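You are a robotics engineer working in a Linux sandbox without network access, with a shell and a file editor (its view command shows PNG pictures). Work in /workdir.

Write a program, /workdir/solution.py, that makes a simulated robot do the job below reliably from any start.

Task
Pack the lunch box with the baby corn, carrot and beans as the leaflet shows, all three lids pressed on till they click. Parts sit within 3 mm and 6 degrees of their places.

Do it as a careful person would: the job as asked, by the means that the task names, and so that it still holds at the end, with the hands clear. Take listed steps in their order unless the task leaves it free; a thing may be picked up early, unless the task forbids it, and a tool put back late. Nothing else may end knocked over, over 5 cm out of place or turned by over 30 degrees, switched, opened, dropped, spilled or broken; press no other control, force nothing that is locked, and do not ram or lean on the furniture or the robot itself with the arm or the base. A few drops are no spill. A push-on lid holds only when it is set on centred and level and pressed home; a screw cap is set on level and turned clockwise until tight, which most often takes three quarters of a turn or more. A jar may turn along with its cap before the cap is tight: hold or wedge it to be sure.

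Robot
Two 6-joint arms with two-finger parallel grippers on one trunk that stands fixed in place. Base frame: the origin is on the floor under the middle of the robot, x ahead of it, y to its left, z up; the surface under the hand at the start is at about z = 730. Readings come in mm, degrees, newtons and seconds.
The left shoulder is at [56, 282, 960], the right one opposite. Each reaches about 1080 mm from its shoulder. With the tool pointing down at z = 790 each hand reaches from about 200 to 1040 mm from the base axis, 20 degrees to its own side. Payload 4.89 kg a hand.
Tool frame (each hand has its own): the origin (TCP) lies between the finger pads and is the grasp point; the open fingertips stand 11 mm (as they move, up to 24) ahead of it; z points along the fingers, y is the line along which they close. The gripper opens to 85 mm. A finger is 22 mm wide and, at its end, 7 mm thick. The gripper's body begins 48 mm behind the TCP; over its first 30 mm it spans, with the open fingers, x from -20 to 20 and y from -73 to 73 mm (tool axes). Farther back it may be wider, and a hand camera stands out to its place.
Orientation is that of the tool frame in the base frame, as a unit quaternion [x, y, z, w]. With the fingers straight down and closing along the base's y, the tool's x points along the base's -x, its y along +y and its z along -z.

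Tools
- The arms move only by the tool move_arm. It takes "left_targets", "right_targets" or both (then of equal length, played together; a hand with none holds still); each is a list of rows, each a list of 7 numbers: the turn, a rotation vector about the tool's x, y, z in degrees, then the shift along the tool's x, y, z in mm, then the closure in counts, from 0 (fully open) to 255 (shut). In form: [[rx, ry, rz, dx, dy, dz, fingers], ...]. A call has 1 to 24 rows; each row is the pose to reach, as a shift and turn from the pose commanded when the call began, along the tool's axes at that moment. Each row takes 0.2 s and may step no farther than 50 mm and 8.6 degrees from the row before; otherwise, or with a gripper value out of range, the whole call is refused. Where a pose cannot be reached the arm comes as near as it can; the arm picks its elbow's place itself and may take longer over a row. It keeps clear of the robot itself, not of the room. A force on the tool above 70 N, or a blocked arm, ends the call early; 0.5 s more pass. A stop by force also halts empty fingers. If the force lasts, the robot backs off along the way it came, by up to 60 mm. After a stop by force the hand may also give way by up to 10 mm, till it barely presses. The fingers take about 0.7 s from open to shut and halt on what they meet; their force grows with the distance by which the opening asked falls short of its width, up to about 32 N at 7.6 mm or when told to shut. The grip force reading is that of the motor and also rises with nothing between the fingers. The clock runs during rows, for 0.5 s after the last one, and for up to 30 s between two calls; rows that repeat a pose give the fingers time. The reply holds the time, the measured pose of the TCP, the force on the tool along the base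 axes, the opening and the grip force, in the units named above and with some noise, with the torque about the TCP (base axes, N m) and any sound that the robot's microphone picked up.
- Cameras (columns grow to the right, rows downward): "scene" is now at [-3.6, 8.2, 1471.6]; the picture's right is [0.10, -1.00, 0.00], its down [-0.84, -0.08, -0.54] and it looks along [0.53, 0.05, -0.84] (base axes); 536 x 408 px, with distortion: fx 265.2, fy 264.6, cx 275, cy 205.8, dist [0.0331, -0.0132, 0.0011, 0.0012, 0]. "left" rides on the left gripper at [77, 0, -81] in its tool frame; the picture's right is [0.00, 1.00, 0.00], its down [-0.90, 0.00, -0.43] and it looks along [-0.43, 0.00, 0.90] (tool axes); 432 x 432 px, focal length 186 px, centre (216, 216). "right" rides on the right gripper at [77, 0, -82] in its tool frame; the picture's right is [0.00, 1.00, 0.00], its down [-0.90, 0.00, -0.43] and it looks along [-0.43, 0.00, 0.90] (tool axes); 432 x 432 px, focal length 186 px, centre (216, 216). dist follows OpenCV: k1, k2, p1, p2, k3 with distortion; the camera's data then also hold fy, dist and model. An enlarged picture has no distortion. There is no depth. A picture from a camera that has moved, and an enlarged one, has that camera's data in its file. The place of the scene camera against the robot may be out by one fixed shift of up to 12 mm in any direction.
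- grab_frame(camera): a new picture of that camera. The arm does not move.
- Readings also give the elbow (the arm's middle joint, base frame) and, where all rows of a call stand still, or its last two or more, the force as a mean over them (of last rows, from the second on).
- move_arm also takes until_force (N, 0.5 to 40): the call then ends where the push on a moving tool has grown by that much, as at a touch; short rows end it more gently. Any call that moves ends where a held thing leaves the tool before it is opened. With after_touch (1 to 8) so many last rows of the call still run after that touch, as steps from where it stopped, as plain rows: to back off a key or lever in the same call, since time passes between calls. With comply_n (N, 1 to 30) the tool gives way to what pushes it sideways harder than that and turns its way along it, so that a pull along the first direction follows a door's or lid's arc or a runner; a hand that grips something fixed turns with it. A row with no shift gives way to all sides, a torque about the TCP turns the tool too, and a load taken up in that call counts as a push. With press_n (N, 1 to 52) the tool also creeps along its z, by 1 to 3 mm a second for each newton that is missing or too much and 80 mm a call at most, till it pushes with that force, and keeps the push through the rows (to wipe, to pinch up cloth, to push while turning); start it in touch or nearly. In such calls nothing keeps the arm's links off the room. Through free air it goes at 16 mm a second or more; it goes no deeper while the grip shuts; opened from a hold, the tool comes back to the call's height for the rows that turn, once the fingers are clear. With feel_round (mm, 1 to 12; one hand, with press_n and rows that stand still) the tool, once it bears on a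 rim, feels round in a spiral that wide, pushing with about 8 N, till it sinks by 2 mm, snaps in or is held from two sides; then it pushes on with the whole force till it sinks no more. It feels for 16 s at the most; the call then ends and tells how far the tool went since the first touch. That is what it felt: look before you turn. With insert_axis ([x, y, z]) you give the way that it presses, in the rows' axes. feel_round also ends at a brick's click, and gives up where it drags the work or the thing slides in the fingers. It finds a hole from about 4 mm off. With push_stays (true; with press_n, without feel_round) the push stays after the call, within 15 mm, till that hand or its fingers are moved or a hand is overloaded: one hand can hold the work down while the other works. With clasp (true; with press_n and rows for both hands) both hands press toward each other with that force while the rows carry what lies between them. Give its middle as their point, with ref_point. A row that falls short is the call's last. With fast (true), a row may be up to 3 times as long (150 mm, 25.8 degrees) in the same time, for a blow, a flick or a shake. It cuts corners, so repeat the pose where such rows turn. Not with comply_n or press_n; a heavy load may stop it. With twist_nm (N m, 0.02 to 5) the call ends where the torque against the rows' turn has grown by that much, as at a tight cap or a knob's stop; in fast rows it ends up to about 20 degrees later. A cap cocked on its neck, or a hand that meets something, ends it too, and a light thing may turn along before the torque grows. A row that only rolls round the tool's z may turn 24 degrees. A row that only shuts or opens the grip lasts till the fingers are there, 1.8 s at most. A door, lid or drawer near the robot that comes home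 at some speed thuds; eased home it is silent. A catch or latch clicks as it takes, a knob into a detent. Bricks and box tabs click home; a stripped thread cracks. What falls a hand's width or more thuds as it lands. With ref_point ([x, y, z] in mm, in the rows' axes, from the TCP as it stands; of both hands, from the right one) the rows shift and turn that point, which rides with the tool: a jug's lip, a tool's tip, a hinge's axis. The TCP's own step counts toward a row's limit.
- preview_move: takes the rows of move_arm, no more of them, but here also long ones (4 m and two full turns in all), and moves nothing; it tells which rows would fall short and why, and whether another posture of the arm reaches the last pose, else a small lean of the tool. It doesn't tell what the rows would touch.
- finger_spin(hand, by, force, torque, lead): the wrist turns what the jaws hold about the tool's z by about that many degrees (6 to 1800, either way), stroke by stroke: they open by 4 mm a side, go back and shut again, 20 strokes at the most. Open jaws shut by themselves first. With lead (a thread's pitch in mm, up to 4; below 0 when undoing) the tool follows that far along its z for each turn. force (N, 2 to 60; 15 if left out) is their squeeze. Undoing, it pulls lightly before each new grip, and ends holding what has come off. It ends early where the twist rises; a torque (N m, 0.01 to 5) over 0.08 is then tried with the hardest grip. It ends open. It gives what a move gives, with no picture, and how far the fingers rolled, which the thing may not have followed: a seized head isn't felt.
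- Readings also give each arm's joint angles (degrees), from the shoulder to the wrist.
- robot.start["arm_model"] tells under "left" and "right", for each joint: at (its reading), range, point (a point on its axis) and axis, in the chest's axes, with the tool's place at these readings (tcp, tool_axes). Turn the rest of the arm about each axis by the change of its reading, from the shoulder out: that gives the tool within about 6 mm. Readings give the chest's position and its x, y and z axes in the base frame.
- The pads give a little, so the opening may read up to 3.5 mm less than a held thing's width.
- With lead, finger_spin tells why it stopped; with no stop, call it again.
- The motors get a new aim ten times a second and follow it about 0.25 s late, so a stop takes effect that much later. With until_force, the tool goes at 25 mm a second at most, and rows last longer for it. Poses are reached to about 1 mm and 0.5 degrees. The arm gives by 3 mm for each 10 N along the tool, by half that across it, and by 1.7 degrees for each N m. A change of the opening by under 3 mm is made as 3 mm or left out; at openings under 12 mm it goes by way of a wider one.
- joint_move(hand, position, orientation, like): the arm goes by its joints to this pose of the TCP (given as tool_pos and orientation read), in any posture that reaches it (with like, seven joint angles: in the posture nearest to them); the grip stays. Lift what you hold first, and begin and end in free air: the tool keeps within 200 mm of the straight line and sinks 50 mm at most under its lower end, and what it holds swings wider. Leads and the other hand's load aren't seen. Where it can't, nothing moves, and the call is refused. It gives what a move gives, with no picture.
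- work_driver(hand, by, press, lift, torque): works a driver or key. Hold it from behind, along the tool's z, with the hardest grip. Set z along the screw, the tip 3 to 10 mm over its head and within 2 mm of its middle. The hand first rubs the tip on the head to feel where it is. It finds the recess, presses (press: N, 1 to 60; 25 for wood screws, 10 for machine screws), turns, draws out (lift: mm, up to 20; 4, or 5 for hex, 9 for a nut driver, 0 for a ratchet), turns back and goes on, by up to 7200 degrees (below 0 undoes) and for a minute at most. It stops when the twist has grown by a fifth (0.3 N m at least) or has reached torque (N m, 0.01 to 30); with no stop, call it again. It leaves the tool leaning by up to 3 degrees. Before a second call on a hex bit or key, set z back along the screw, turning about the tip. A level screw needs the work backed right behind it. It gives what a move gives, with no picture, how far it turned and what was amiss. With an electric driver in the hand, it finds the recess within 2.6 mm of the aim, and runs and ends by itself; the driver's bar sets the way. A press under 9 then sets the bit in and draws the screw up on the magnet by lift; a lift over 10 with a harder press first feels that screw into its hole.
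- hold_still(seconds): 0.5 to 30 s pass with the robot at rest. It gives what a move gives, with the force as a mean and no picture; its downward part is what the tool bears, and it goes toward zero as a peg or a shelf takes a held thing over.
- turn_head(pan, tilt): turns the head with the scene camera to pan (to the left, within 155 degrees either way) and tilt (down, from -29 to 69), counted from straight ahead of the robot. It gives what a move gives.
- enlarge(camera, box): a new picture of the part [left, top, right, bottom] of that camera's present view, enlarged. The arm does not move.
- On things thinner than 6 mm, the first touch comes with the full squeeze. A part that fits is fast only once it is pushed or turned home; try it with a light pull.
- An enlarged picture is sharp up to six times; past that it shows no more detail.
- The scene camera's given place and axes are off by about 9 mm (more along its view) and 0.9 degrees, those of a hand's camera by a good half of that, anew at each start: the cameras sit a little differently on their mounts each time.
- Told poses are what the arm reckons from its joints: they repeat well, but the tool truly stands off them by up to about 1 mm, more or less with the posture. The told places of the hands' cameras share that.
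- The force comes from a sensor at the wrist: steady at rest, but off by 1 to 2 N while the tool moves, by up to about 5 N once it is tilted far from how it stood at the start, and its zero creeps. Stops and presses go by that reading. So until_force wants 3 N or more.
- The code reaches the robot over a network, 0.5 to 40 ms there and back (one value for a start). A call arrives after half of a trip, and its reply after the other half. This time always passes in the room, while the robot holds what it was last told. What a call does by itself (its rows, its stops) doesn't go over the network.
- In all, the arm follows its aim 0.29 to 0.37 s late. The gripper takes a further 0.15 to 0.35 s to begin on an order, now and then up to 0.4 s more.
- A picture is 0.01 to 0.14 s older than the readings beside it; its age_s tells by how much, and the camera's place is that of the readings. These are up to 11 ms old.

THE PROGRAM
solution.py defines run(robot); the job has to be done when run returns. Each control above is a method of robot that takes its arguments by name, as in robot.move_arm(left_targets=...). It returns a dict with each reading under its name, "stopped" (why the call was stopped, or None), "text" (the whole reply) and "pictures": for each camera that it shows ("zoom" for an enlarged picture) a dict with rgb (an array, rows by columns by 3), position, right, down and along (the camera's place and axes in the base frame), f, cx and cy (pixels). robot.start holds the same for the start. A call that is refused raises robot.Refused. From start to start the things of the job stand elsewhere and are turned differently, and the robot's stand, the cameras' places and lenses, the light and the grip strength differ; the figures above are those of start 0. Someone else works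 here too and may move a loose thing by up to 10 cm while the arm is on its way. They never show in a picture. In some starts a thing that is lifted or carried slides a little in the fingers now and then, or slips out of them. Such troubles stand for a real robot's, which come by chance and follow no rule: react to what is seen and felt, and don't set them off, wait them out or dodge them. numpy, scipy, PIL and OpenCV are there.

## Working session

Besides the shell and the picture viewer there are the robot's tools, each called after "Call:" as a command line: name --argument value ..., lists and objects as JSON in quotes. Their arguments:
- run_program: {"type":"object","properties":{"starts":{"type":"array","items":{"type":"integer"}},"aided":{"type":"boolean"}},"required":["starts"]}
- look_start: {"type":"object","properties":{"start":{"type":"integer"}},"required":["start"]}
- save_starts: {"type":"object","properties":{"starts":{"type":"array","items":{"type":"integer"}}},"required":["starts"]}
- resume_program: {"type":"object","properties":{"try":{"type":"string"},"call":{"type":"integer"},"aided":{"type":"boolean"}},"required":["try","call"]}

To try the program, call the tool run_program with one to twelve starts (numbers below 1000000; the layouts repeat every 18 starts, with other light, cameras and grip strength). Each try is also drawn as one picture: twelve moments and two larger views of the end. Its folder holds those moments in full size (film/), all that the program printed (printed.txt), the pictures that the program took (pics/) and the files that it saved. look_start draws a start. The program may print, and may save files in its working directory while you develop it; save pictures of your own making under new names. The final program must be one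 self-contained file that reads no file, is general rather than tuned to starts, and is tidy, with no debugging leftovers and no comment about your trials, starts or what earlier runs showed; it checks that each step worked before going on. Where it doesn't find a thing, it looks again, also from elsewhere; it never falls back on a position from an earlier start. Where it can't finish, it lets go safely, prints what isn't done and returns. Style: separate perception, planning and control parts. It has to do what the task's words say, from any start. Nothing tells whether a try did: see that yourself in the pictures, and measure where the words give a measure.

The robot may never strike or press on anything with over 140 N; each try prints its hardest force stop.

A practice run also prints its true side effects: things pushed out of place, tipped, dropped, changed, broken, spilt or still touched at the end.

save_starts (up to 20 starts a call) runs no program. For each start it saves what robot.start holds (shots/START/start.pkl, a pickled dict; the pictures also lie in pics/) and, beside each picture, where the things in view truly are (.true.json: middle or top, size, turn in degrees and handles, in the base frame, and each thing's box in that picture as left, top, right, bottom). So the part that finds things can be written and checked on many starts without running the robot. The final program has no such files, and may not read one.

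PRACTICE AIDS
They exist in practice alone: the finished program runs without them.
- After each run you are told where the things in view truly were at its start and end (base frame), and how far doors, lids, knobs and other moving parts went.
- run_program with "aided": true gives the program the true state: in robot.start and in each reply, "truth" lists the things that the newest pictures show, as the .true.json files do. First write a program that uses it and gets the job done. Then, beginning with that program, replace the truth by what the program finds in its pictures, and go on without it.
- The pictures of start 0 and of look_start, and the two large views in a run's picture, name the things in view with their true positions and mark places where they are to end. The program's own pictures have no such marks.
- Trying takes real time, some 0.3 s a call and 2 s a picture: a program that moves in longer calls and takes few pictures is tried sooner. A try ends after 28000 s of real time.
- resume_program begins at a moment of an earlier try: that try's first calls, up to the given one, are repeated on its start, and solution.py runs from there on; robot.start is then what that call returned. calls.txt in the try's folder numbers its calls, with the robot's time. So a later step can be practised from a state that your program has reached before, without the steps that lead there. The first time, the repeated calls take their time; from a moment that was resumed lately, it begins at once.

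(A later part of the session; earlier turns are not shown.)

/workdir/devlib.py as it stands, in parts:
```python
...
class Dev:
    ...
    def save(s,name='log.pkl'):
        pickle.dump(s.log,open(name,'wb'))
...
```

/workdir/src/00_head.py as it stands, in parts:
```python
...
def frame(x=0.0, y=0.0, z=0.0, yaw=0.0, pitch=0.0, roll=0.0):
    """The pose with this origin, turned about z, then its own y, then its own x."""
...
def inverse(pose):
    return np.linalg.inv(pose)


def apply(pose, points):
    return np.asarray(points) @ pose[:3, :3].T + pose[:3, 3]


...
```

Call:
run_program --starts '[1,7,11,12,17,6]' --aided true

```text
start 1: the program ran to its end; ended at 142 s after 131 calls; force stops 0; side effects: none; picture: runs/014_start1/film.png
truly, at the start (base frame, mm): divider middle [647.0, 5.0, 757.0], turned 0.0 degrees; divider middle [647.0, -145.0, 757.0], turned 0.0 degrees; baby corn cob middle [727.0, 203.0, 748.0], turned -138.0 degrees; carrot baton middle [733.0, 304.0, 745.0], turned 133.0 degrees; trimmed bean middle [435.0, 232.0, 747.0], turned 112.0 degrees; baby corn cob middle [723.0, -33.0, 749.0], turned 54.0 degrees; carrot baton middle [410.0, 42.0, 748.0], turned -40.0 degrees; trimmed bean middle [366.0, 197.0, 735.0], turned -104.0 degrees; baby corn cob middle [627.0, 147.0, 749.0], turned 69.0 degrees; carrot baton middle [400.0, -96.0, 748.0], turned 44.0 degrees; trimmed bean middle [583.0, 347.0, 743.0], turned -105.0 degrees; sauce pot middle [707.0, -190.0, 753.0], turned 43.0 degrees; short chopstick middle [415.0, -345.0, 754.0], turned -90.0 degrees; short chopstick middle [455.0, -345.0, 754.0], turned -90.0 degrees; sauce pot lid middle [503.0, -320.0, 748.0], turned -90.0 degrees; lunch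 box lid middle [663.0, -345.0, 752.0], turned -90.0 degrees
truly, at the end (base frame, mm): divider middle [647.0, 5.0, 757.0], turned 0.0 degrees; divider middle [647.0, -145.0, 757.0], turned 0.0 degrees; baby corn cob middle [727.0, 203.0, 748.0], turned -138.0 degrees; carrot baton middle [733.0, 304.0, 745.0], turned 133.0 degrees; trimmed bean middle [435.0, 232.0, 747.0], turned 112.0 degrees; baby corn cob middle [723.0, -33.0, 749.0], turned 54.0 degrees; carrot baton middle [410.0, 42.0, 748.0], turned -40.0 degrees; trimmed bean middle [366.0, 197.0, 735.0], turned -104.0 degrees; baby corn cob middle [627.0, 147.0, 749.0], turned 69.0 degrees; carrot baton middle [400.0, -96.0, 748.0], turned 44.0 degrees; trimmed bean middle [583.0, 347.0, 743.0], turned -105.0 degrees; sauce pot middle [707.0, -190.0, 753.0], turned 43.0 degrees; short chopstick middle [415.0, -345.0, 754.0], turned -90.0 degrees; short chopstick middle [455.0, -345.0, 754.0], turned -90.0 degrees; sauce pot lid middle [503.0, -320.0, 748.0], turned -90.0 degrees; lunch box lid middle [663.0, -345.0, 752.0], turned -90.0 degrees

start 7: the program ran to its end; ended at 145 s after 131 calls; force stops 0; side effects: none; picture: runs/014_start7/film.png
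truly, at the start (base frame, mm): divider middle [547.0, 55.0, 757.0], turned 0.0 degrees; divider middle [547.0, -95.0, 757.0], turned 0.0 degrees; baby corn cob middle [309.0, 147.0, 749.0], turned -160.0 degrees; carrot baton middle [444.0, 358.0, 748.0], turned 99.0 degrees; trimmed bean middle [548.0, 196.0, 747.0], turned -170.0 degrees; baby corn cob middle [604.0, 18.0, 749.0], turned -134.0 degrees; carrot baton middle [633.0, 378.0, 736.0], turned 131.0 degrees; trimmed bean middle [509.0, 356.0, 747.0], turned -35.0 degrees; baby corn cob middle [586.0, 146.0, 749.0], turned -3.0 degrees; carrot baton middle [288.0, -8.0, 748.0], turned -83.0 degrees; trimmed bean middle [304.0, 410.0, 735.0], turned -151.0 degrees; sauce pot middle [285.0, -134.0, 753.0], turned 53.0 degrees; short chopstick middle [315.0, -295.0, 754.0], turned -90.0 degrees; short chopstick middle [355.0, -295.0, 754.0], turned -90.0 degrees; sauce pot lid middle [403.0, -270.0, 748.0], turned -90.0 degrees; lunch box lid middle [563.0, -295.0, 752.0], turned -90.0 degrees
truly, at the end (base frame, mm): divider middle [547.0, 55.0, 757.0], turned 0.0 degrees; divider middle [547.0, -95.0, 757.0], turned 0.0 degrees; baby corn cob middle [309.0, 147.0, 749.0], turned -160.0 degrees; carrot baton middle [444.0, 358.0, 748.0], turned 99.0 degrees; trimmed bean middle [548.0, 196.0, 747.0], turned -170.0 degrees; baby corn cob middle [604.0, 18.0, 749.0], turned -134.0 degrees; carrot baton middle [633.0, 378.0, 736.0], turned 131.0 degrees; trimmed bean middle [509.0, 356.0, 747.0], turned -35.0 degrees; baby corn cob middle [586.0, 146.0, 749.0], turned -3.0 degrees; carrot baton middle [288.0, -8.0, 748.0], turned -83.0 degrees; trimmed bean middle [304.0, 410.0, 735.0], turned -151.0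 degrees; sauce pot middle [285.0, -134.0, 753.0], turned 53.0 degrees; short chopstick middle [315.0, -295.0, 754.0], turned -90.0 degrees; short chopstick middle [355.0, -295.0, 754.0], turned -90.0 degrees; sauce pot lid middle [403.0, -270.0, 748.0], turned -90.0 degrees; lunch box lid middle [563.0, -295.0, 752.0], turned -90.0 degrees

start 11: the program ran to its end; ended at 138 s after 131 calls; force stops 0; side effects: none; picture: runs/014_start11/film.png
truly, at the start (base frame, mm): divider middle [697.0, 105.0, 757.0], turned 0.0 degrees; divider middle [697.0, -45.0, 757.0], turned 0.0 degrees; baby corn cob middle [527.0, 405.0, 749.0], turned 175.0 degrees; carrot baton middle [474.0, 195.0, 748.0], turned 136.0 degrees; trimmed bean middle [714.0, 327.0, 747.0], turned -176.0 degrees; baby corn cob middle [764.0, 278.0, 749.0], turned 26.0 degrees; carrot baton middle [655.0, 252.0, 748.0], turned -120.0 degrees; trimmed bean middle [413.0, 298.0, 735.0], turned 107.0 degrees; baby corn cob middle [717.0, 446.0, 737.0], turned -165.0 degrees; carrot baton middle [559.0, 442.0, 736.0], turned 4.0 degrees; trimmed bean middle [438.0, 10.0, 747.0], turned 28.0 degrees; sauce pot middle [790.0, 36.0, 748.0], turned 99.0 degrees; short chopstick middle [465.0, -245.0, 754.0], turned -90.0 degrees; short chopstick middle [505.0, -245.0, 754.0], turned -90.0 degrees; sauce pot lid middle [548.0, -267.0, 748.0], turned 79.0 degrees; lunch box lid middle [713.0, -245.0, 752.0], turned -90.0 degrees
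truly, at the end (base frame, mm): divider middle [697.0, 105.0, 757.0], turned 0.0 degrees; divider middle [697.0, -45.0, 757.0], turned 0.0 degrees; baby corn cob middle [527.0, 405.0, 749.0], turned 175.0 degrees; carrot baton middle [474.0, 195.0, 748.0], turned 136.0 degrees; trimmed bean middle [714.0, 327.0, 747.0], turned -176.0 degrees; baby corn cob middle [764.0, 278.0, 749.0], turned 26.0 degrees; carrot baton middle [655.0, 252.0, 748.0], turned -120.0 degrees; trimmed bean middle [413.0, 298.0, 735.0], turned 107.0 degrees; baby corn cob middle [717.0, 446.0, 737.0], turned -165.0 degrees; carrot baton middle [559.0, 442.0, 736.0], turned 4.0 degrees; trimmed bean middle [438.0, 10.0, 747.0], turned 28.0 degrees; sauce pot middle [790.0, 36.0, 748.0], turned 99.0 degrees; short chopstick middle [465.0, -245.0, 754.0], turned -90.0 degrees; short chopstick middle [505.0, -245.0, 754.0], turned -90.0 degrees; sauce pot lid middle [548.0, -267.0, 748.0], turned 79.0 degrees; lunch box lid middle [713.0, -245.0, 752.0], turned -90.0 degrees

start 12: the program ran to its end; ended at 143 s after 131 calls; force stops 0; side effects: none; picture: runs/014_start12/film.png
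truly, at the start (base frame, mm): divider middle [747.0, 105.0, 757.0], turned 0.0 degrees; divider middle [747.0, -45.0, 757.0], turned 0.0 degrees; baby corn cob middle [730.0, 356.0, 749.0], turned -79.0 degrees; carrot baton middle [468.0, 412.0, 736.0], turned 80.0 degrees; trimmed bean middle [796.0, 216.0, 747.0], turned -7.0 degrees; baby corn cob middle [767.0, 478.0, 737.0], turned 150.0 degrees; carrot baton middle [551.0, 446.0, 736.0], turned 3.0 degrees; trimmed bean middle [563.0, 342.0, 747.0], turned 112.0 degrees; baby corn cob middle [676.0, 454.0, 743.0], turned 103.0 degrees; carrot baton middle [559.0, 224.0, 748.0], turned 37.0 degrees; trimmed bean middle [812.0, 157.0, 747.0], turned -11.0 degrees; sauce pot middle [508.0, -5.0, 753.0], turned -15.0 degrees; short chopstick middle [515.0, -245.0, 754.0], turned -90.0 degrees; short chopstick middle [555.0, -245.0, 754.0], turned -90.0 degrees; sauce pot lid middle [601.0, -313.0, 748.0], turned 5.0 degrees; lunch box lid middle [776.0, -311.0, 752.0], turned -92.0 degrees
truly, at the end (base frame, mm): divider middle [747.0, 105.0, 757.0], turned 0.0 degrees; divider middle [747.0, -45.0, 757.0], turned 0.0 degrees; baby corn cob middle [730.0, 356.0, 749.0], turned -79.0 degrees; carrot baton middle [468.0, 412.0, 736.0], turned 80.0 degrees; trimmed bean middle [796.0, 216.0, 747.0], turned -7.0 degrees; baby corn cob middle [767.0, 478.0, 737.0], turned 150.0 degrees; carrot baton middle [551.0, 446.0, 736.0], turned 3.0 degrees; trimmed bean middle [563.0, 342.0, 747.0], turned 112.0 degrees; baby corn cob middle [676.0, 454.0, 743.0], turned 103.0 degrees; carrot baton middle [559.0, 224.0, 748.0], turned 37.0 degrees; trimmed bean middle [812.0, 157.0, 747.0], turned -11.0 degrees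; sauce pot middle [508.0, -5.0, 753.0], turned -15.0 degrees; short chopstick middle [515.0, -245.0, 754.0], turned -90.0 degrees; short chopstick middle [555.0, -245.0, 754.0], turned -90.0 degrees; sauce pot lid middle [601.0, -313.0, 748.0], turned 5.0 degrees; lunch box lid middle [776.0, -311.0, 752.0], turned -92.0 degrees

start 17: the program ran to its end; ended at 150 s after 131 calls; force stops 0; side effects: none; picture: runs/014_start17/film.png
truly, at the start (base frame, mm): divider middle [747.0, 5.0, 757.0], turned 0.0 degrees; divider middle [747.0, -145.0, 757.0], turned 0.0 degrees; baby corn cob middle [744.0, 224.0, 749.0], turned -172.0 degrees; carrot baton middle [777.0, 88.0, 748.0], turned 96.0 degrees; trimmed bean middle [532.0, 214.0, 747.0], turned -174.0 degrees; baby corn cob middle [883.0, 164.0, 737.0], turned -89.0 degrees; carrot baton middle [468.0, 80.0, 736.0], turned 93.0 degrees; trimmed bean middle [563.0, 346.0, 743.0], turned 59.0 degrees; baby corn cob middle [785.0, -31.0, 749.0], turned 86.0 degrees; carrot baton middle [616.0, 145.0, 748.0], turned 161.0 degrees; trimmed bean middle [512.0, 86.0, 747.0], turned 108.0 degrees; sauce pot middle [469.0, -121.0, 748.0], turned -151.0 degrees; short chopstick middle [515.0, -345.0, 754.0], turned -90.0 degrees; short chopstick middle [555.0, -345.0, 754.0], turned -90.0 degrees; sauce pot lid middle [603.0, -320.0, 748.0], turned -90.0 degrees; lunch box lid middle [780.0, -443.0, 751.0], turned -95.0 degrees
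truly, at the end (base frame, mm): divider middle [747.0, 5.0, 757.0], turned 0.0 degrees; divider middle [747.0, -145.0, 757.0], turned 0.0 degrees; baby corn cob middle [744.0, 224.0, 749.0], turned -172.0 degrees; carrot baton middle [777.0, 88.0, 748.0], turned 96.0 degrees; trimmed bean middle [532.0, 214.0, 747.0], turned -174.0 degrees; baby corn cob middle [883.0, 164.0, 737.0], turned -89.0 degrees; carrot baton middle [468.0, 80.0, 736.0], turned 93.0 degrees; trimmed bean middle [563.0, 346.0, 743.0], turned 59.0 degrees; baby corn cob middle [785.0, -31.0, 749.0], turned 86.0 degrees; carrot baton middle [616.0, 145.0, 748.0], turned 161.0 degrees; trimmed bean middle [512.0, 86.0, 747.0], turned 108.0 degrees; sauce pot middle [469.0, -121.0, 748.0], turned -151.0 degrees; short chopstick middle [515.0, -345.0, 754.0], turned -90.0 degrees; short chopstick middle [555.0, -345.0, 754.0], turned -90.0 degrees; sauce pot lid middle [603.0, -320.0, 748.0], turned -90.0 degrees; lunch box lid middle [780.0, -443.0, 751.0], turned -95.0 degrees

start 6: the program ran to its end; ended at 150 s after 131 calls; force stops 0; side effects: none; picture: runs/014_start6/film.png
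truly, at the start (base frame, mm): divider middle [597.0, 5.0, 757.0], turned 0.0 degrees; divider middle [597.0, -145.0, 757.0], turned 0.0 degrees; baby corn cob middle [701.0, 161.0, 737.0], turned -124.0 degrees; carrot baton middle [411.0, 107.0, 748.0], turned 86.0 degrees; trimmed bean middle [346.0, 159.0, 747.0], turned -44.0 degrees; baby corn cob middle [656.0, -100.0, 749.0], turned 73.0 degrees; carrot baton middle [497.0, 332.0, 748.0], turned 103.0 degrees; trimmed bean middle [601.0, 325.0, 747.0], turned -17.0 degrees; baby corn cob middle [647.0, 24.0, 749.0], turned 123.0 degrees; carrot baton middle [480.0, 111.0, 748.0], turned 82.0 degrees; trimmed bean middle [320.0, 28.0, 735.0], turned 86.0 degrees; sauce pot middle [372.0, -165.0, 753.0], turned 88.0 degrees; short chopstick middle [365.0, -345.0, 754.0], turned -90.0 degrees; short chopstick middle [405.0, -345.0, 754.0], turned -90.0 degrees; sauce pot lid middle [453.0, -320.0, 748.0], turned -90.0 degrees; lunch box lid middle [600.0, -397.0, 752.0], turned 85.0 degrees
truly, at the end (base frame, mm): divider middle [597.0, 5.0, 757.0], turned 0.0 degrees; divider middle [597.0, -145.0, 757.0], turned 0.0 degrees; baby corn cob middle [701.0, 161.0, 737.0], turned -124.0 degrees; carrot baton middle [411.0, 107.0, 748.0], turned 86.0 degrees; trimmed bean middle [346.0, 159.0, 747.0], turned -44.0 degrees; baby corn cob middle [656.0, -100.0, 749.0], turned 73.0 degrees; carrot baton middle [497.0, 332.0, 748.0], turned 103.0 degrees; trimmed bean middle [601.0, 325.0, 747.0], turned -17.0 degrees; baby corn cob middle [647.0, 24.0, 749.0], turned 123.0 degrees; carrot baton middle [480.0, 111.0, 748.0], turned 82.0 degrees; trimmed bean middle [320.0, 28.0, 735.0], turned 86.0 degrees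; sauce pot middle [372.0, -165.0, 753.0], turned 88.0 degrees; short chopstick middle [365.0, -345.0, 754.0], turned -90.0 degrees; short chopstick middle [405.0, -345.0, 754.0], turned -90.0 degrees; sauce pot lid middle [453.0, -320.0, 748.0], turned -90.0 degrees; lunch box lid middle [600.0, -397.0, 752.0], turned 85.0 degrees
```

```bash
cd /workdir
cat > dev/util.py <<'EOF'
import pickle, numpy as np, cv2, glob, sys
from PIL import Image
def grid(ims,cols,out='/workdir/tmp/a.png',scale=1):
    ims=[np.dstack([i]*3) if i.ndim==2 else i for i in ims]; ims=[np.clip(i,0,255).astype(np.uint8) for i in ims]
    h=max(i.shape[0] for i in ims); w=max(i.shape[1] for i in ims)
    ims=[np.pad(i,((0,h-i.shape[0]),(0,w-i.shape[1]),(0,0))) for i in ims]
    while len(ims)%cols: ims.append(ims[0]*0)
    M=np.vstack([np.hstack(ims[i:i+cols]) for i in range(0,len(ims),cols)])
    if scale!=1: M=cv2.resize(M,None,fx=scale,fy=scale,interpolation=cv2.INTER_AREA if scale<1 else cv2.INTER_CUBIC)
    Image.fromarray(M).save(out)
def load(d): return pickle.load(open(f'/workdir/runs/{d}/log.pkl','rb'))
EOF
cd dev && python3 - <<'EOF'
from util import *
ims=[]
for s in (1,12,17):
    L=load(f'014_start{s}'); S=[e['pic']['rgb'] for e in L if e['tag']=='survey']; ims+=[S[i] for i in(1,2,4,5)]
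grid(ims,4,scale=.95)
EOF
```

```text
(no output)
```

View /workdir/tmp/a.png

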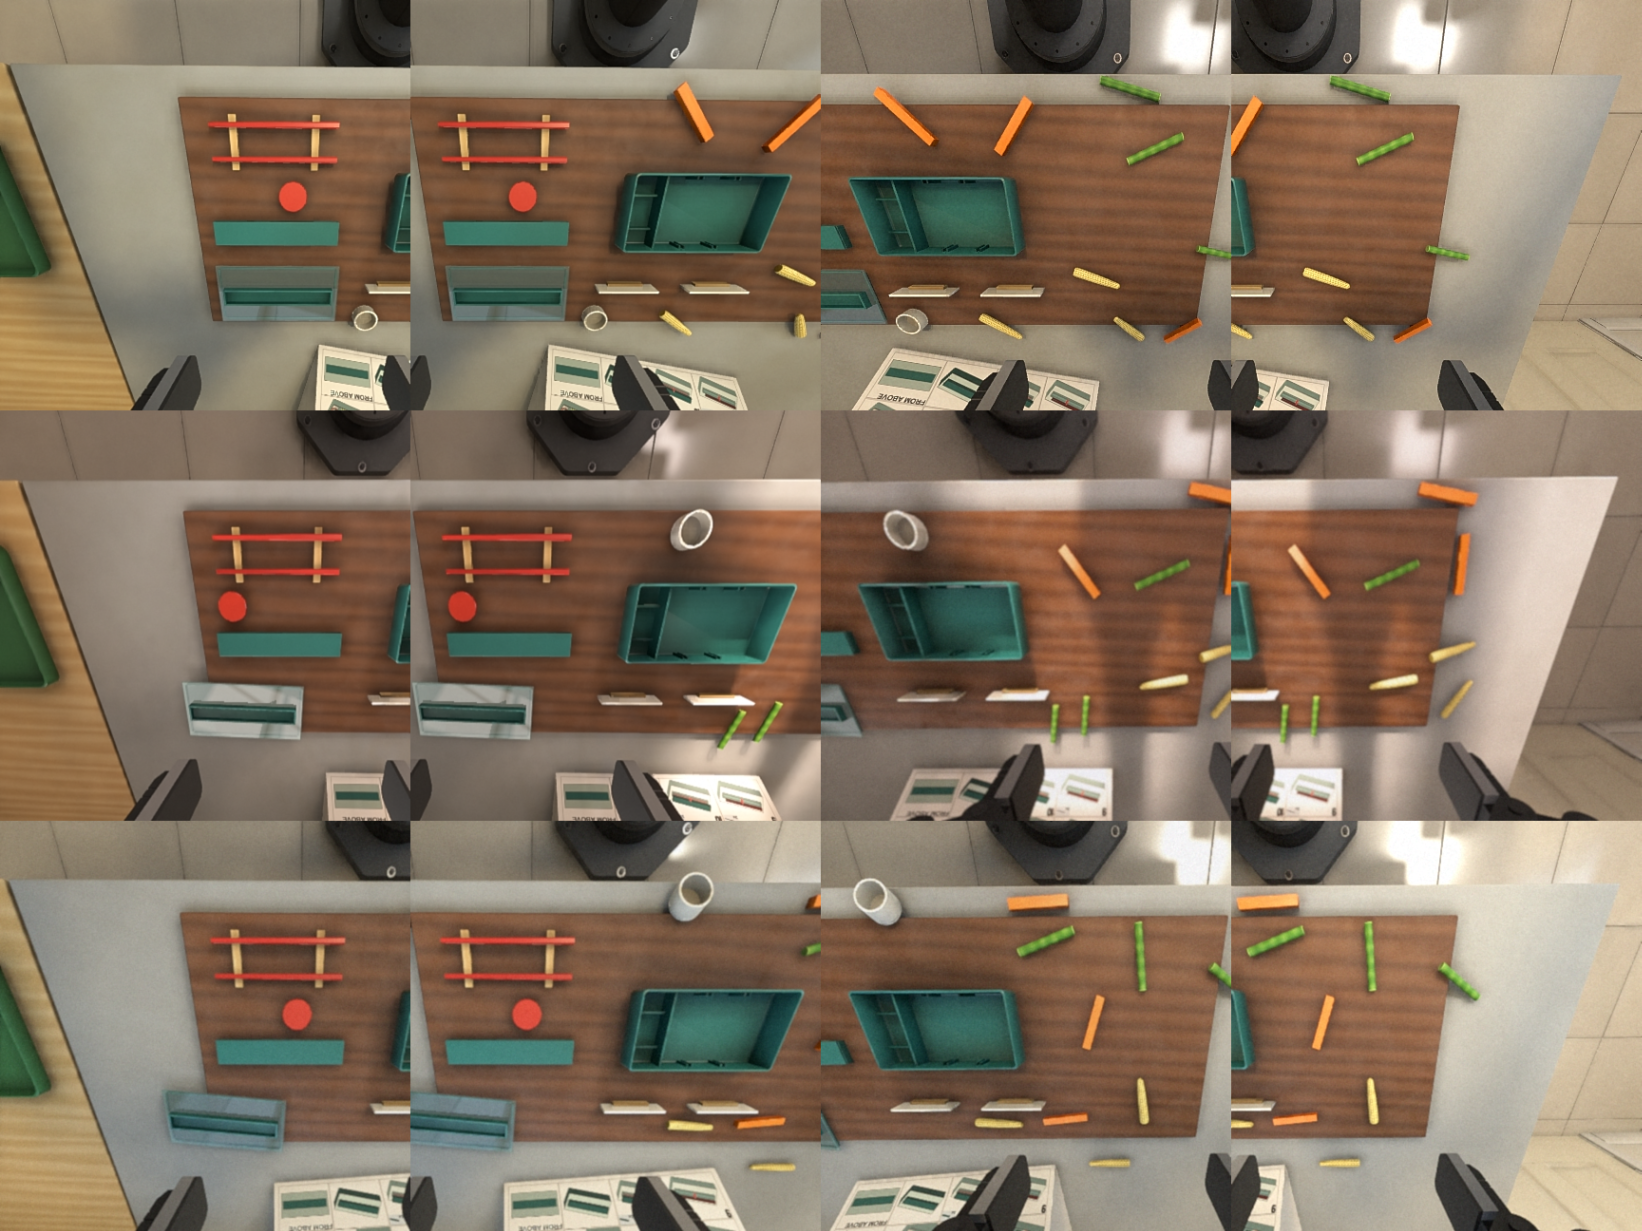

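```bash
cd /workdir/dev && python3 - <<'EOF'
from util import *
ims=[]
Ls={s:load(f'014_start{s}') for s in (1,6,7,11,12,17)}
for tag,k in (('close0 sauce pot',0),('close1 sauce pot',0),('close0 lunch box lid',0),('close1 lunch box lid',0),('close0 divider',0),('close1 baby corn cob',1)):
    for s,L in Ls.items():
        ims.append([e['pic']['rgb'] for e in L if e['tag']==tag][k])
grid(ims,6,scale=.6)
EOF
```

```text
(no output)
```

View /workdir/tmp/a.png

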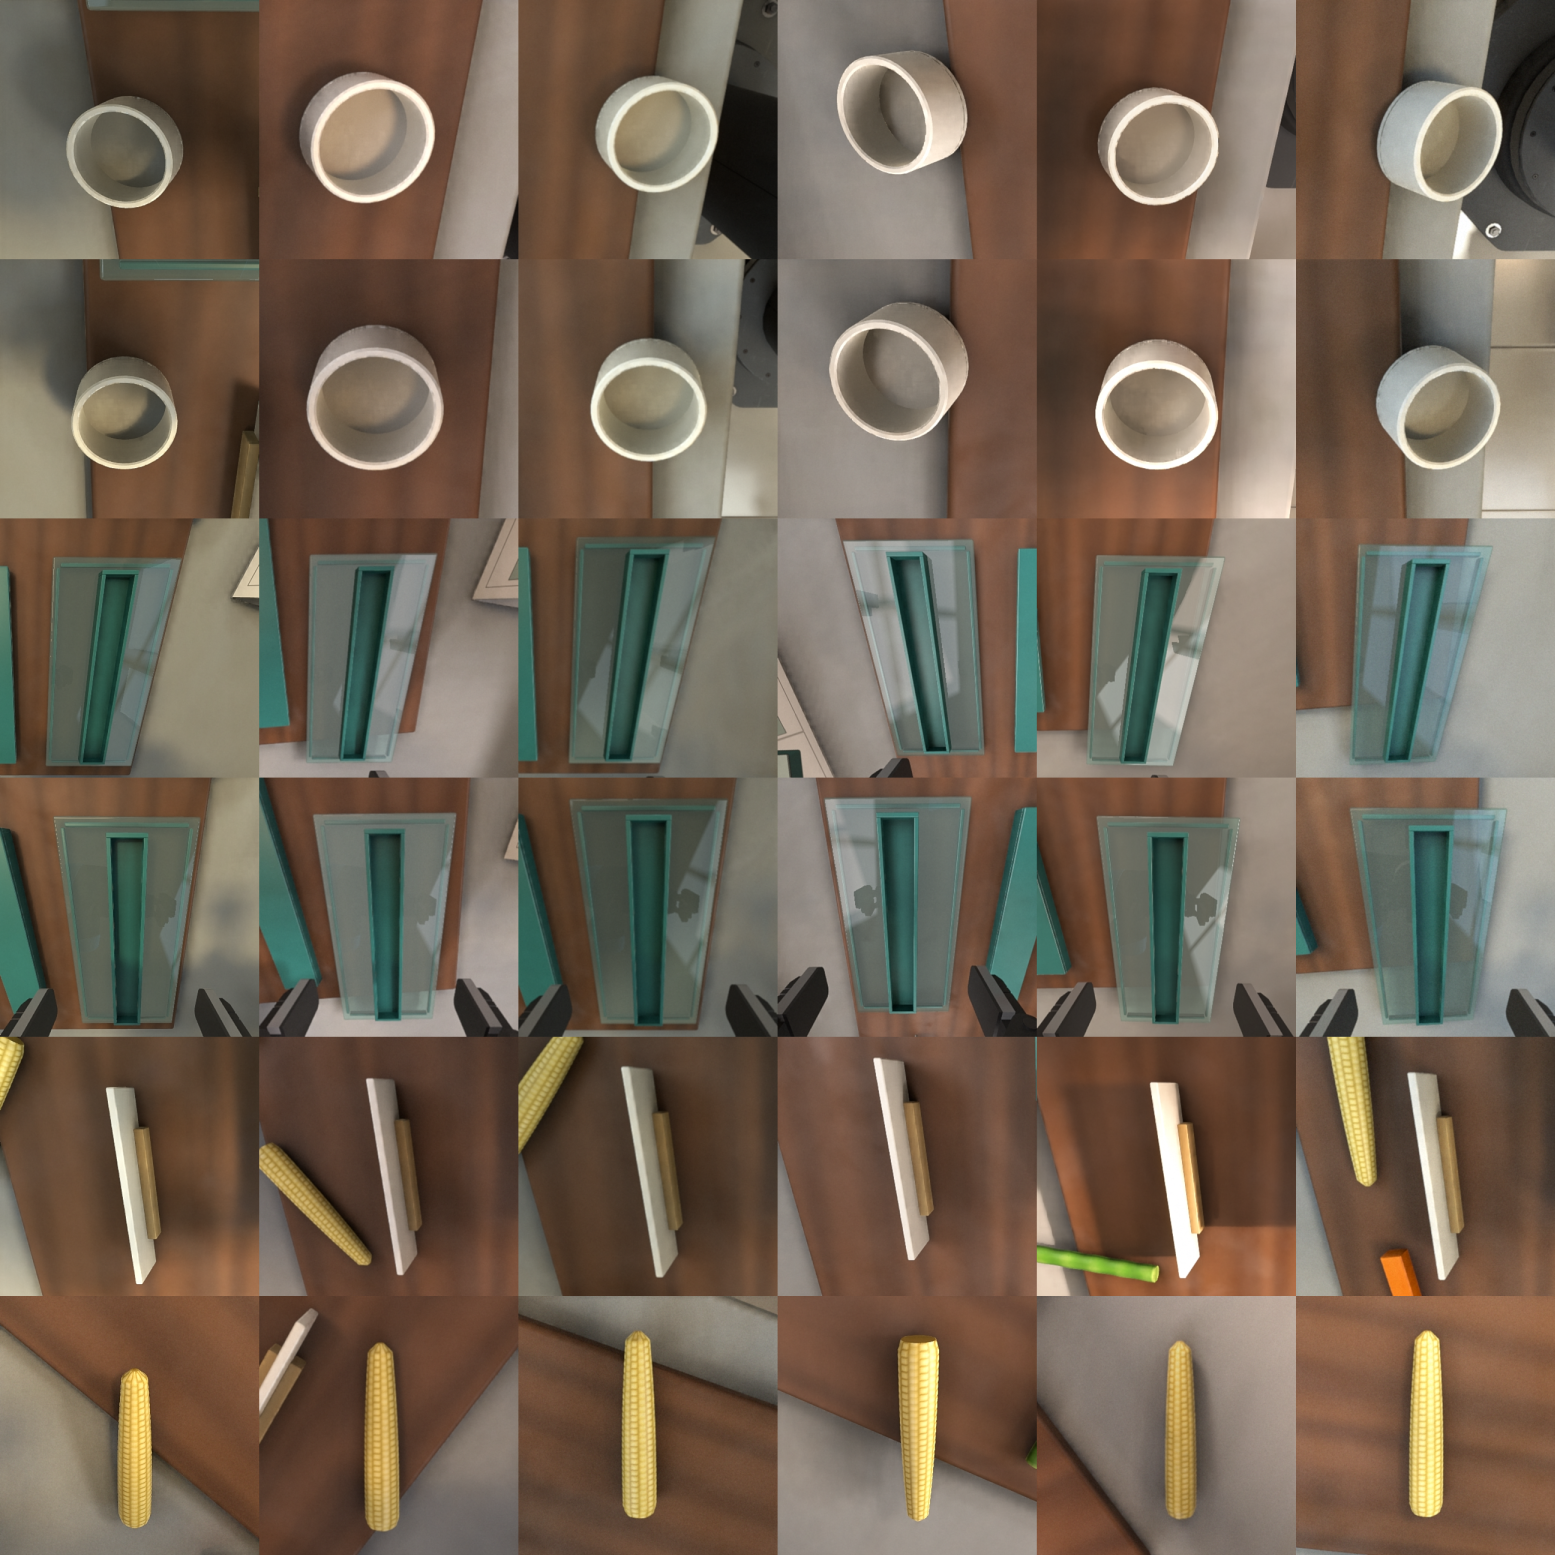

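```bash
cd /workdir/dev && cat > col.py <<'EOF'
from util import *
exec(open('../src/00_head.py').read())
def camera_pose(p):
    u,_,v=np.linalg.svd(np.array([p['right'],p['down'],p['along']]).T); T=frame(*p['position']); T[:3,:3]=u@v; return T
def samp(p,X):
    q=apply(inverse(camera_pose(p)),X); uv=(q[:,:2]/q[:,2:]*p['f']+[p['cx'],p['cy']]).astype(int); ok=((uv>=0)&(uv<432)).all(1)
    return p['rgb'][uv[ok,1],uv[ok,0]].astype(float)
for s in (1,6,7,11,12,17):
    L=load(f'014_start{s}')
    for side in('left','right'):
        C={}
        for e in L:
            if e['side']!=side: continue
            bx,by=e['box']
            if e['tag']=='survey':
                g=np.mgrid[-120:160:10,-360:380:10].reshape(2,-1).T
                C.setdefault('board',[]).append(np.median(samp(e['pic'],np.c_[g+[bx,by],np.full(len(g),742)]),0))
                g=np.mgrid[-120:160:10,420:480:10].reshape(2,-1).T*[1,1 if side=='left' else -1]; c=samp(e['pic'],np.c_[g+[bx,by],np.full(len(g),730)])
                if len(c): C.setdefault('table',[]).append(np.median(c,0))
            if e['tag']=='cal':
                g=np.mgrid[-40:40:10,-80:80:10].reshape(2,-1).T
                C.setdefault('box',[]).append(np.median(samp(e['pic'],np.c_[g+[bx,by],np.full(len(g),746)]),0))
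            if e['tag'].startswith('close1') and e['thing']['name'] not in('lunch box lid','sauce pot'):
                t=e['thing']; g=np.mgrid[-10:11:2,0:1,0:1].reshape(3,-1).T+[0,0,t['size'][2]/2]
                if t['name']=='divider': g=g[:,[1,0,2]]
                C.setdefault(t['name'][-6:],[]).append(np.median(samp(e['pic'],apply(frame(*t['centre'],t['yaw']),g)),0))
        def hsv(c): h=cv2.cvtColor(np.float32([[c]])/255,cv2.COLOR_RGB2HSV)[0,0]; return f"{h[0]:.0f}/{h[1]:.2f}/{h[2]:.2f}"
        print(s,side[0],' '.join(f"{k}:{hsv(np.median(v,0))}" for k,v in sorted(C.items())))
EOF
python3 col.py
```

```text
1 l  baton:26/0.87/0.98 board:27/0.51/0.42 box:141/0.28/0.39 d bean:89/0.68/0.52 rn cob:43/0.56/0.92 table:37/0.18/0.65
1 r  baton:28/0.85/1.00 board:31/0.45/0.39 box:148/0.34/0.45 ivider:37/0.49/0.67 ot lid:7/0.80/0.87 pstick:5/0.78/0.83 rn cob:47/0.51/0.98 table:46/0.18/0.59
6 l  baton:26/0.89/0.89 board:21/0.51/0.40 box:163/0.33/0.31 d bean:87/0.65/0.41 rn cob:41/0.62/0.60 table:29/0.16/0.58
6 r board:22/0.45/0.33 box:164/0.34/0.35 d bean:86/0.60/0.36 ivider:31/0.53/0.62 ot lid:6/0.80/0.69 pstick:4/0.79/0.70 rn cob:42/0.54/0.72 table:27/0.12/0.65
7 l  baton:25/0.89/0.71 board:25/0.48/0.35 box:160/0.38/0.32 d bean:93/0.57/0.35 rn cob:45/0.47/0.82 table:38/0.19/0.52
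7 r  baton:28/0.84/0.94 board:31/0.38/0.36 box:160/0.42/0.40 ivider:60/0.09/0.92 ot lid:8/0.76/0.82 pstick:5/0.80/0.77 rn cob:46/0.55/0.77 table:55/0.09/0.55
11 l  baton:30/0.80/1.00 board:24/0.44/0.47 box:172/0.42/0.45 d bean:89/0.67/0.45 rn cob:40/0.60/0.64 table:29/0.15/0.75
11 r board:23/0.37/0.44 box:171/0.45/0.38 d bean:25/0.41/0.30 ivider:33/0.44/0.69 ot lid:6/0.72/0.98 pstick:20/0.43/0.43 table:26/0.08/0.75
12 l  baton:25/0.85/0.96 board:24/0.49/0.41 box:168/0.43/0.33 d bean:75/0.64/0.55 rn cob:40/0.57/0.69 table:25/0.20/0.61
12 r board:25/0.46/0.39 box:165/0.41/0.36 ivider:38/0.09/0.94 ot lid:6/0.81/0.87 pstick:4/0.75/0.82 table:31/0.16/0.58
17 l  baton:28/0.83/0.96 board:24/0.44/0.44 box:162/0.36/0.47 d bean:92/0.63/0.64 rn cob:49/0.51/0.85 table:41/0.11/0.71
17 r board:23/0.42/0.43 box:162/0.37/0.53 ivider:39/0.40/0.55 ot lid:6/0.76/0.86 pstick:22/0.52/0.39 rn cob:47/0.44/0.85 table:51/0.06/0.63
```

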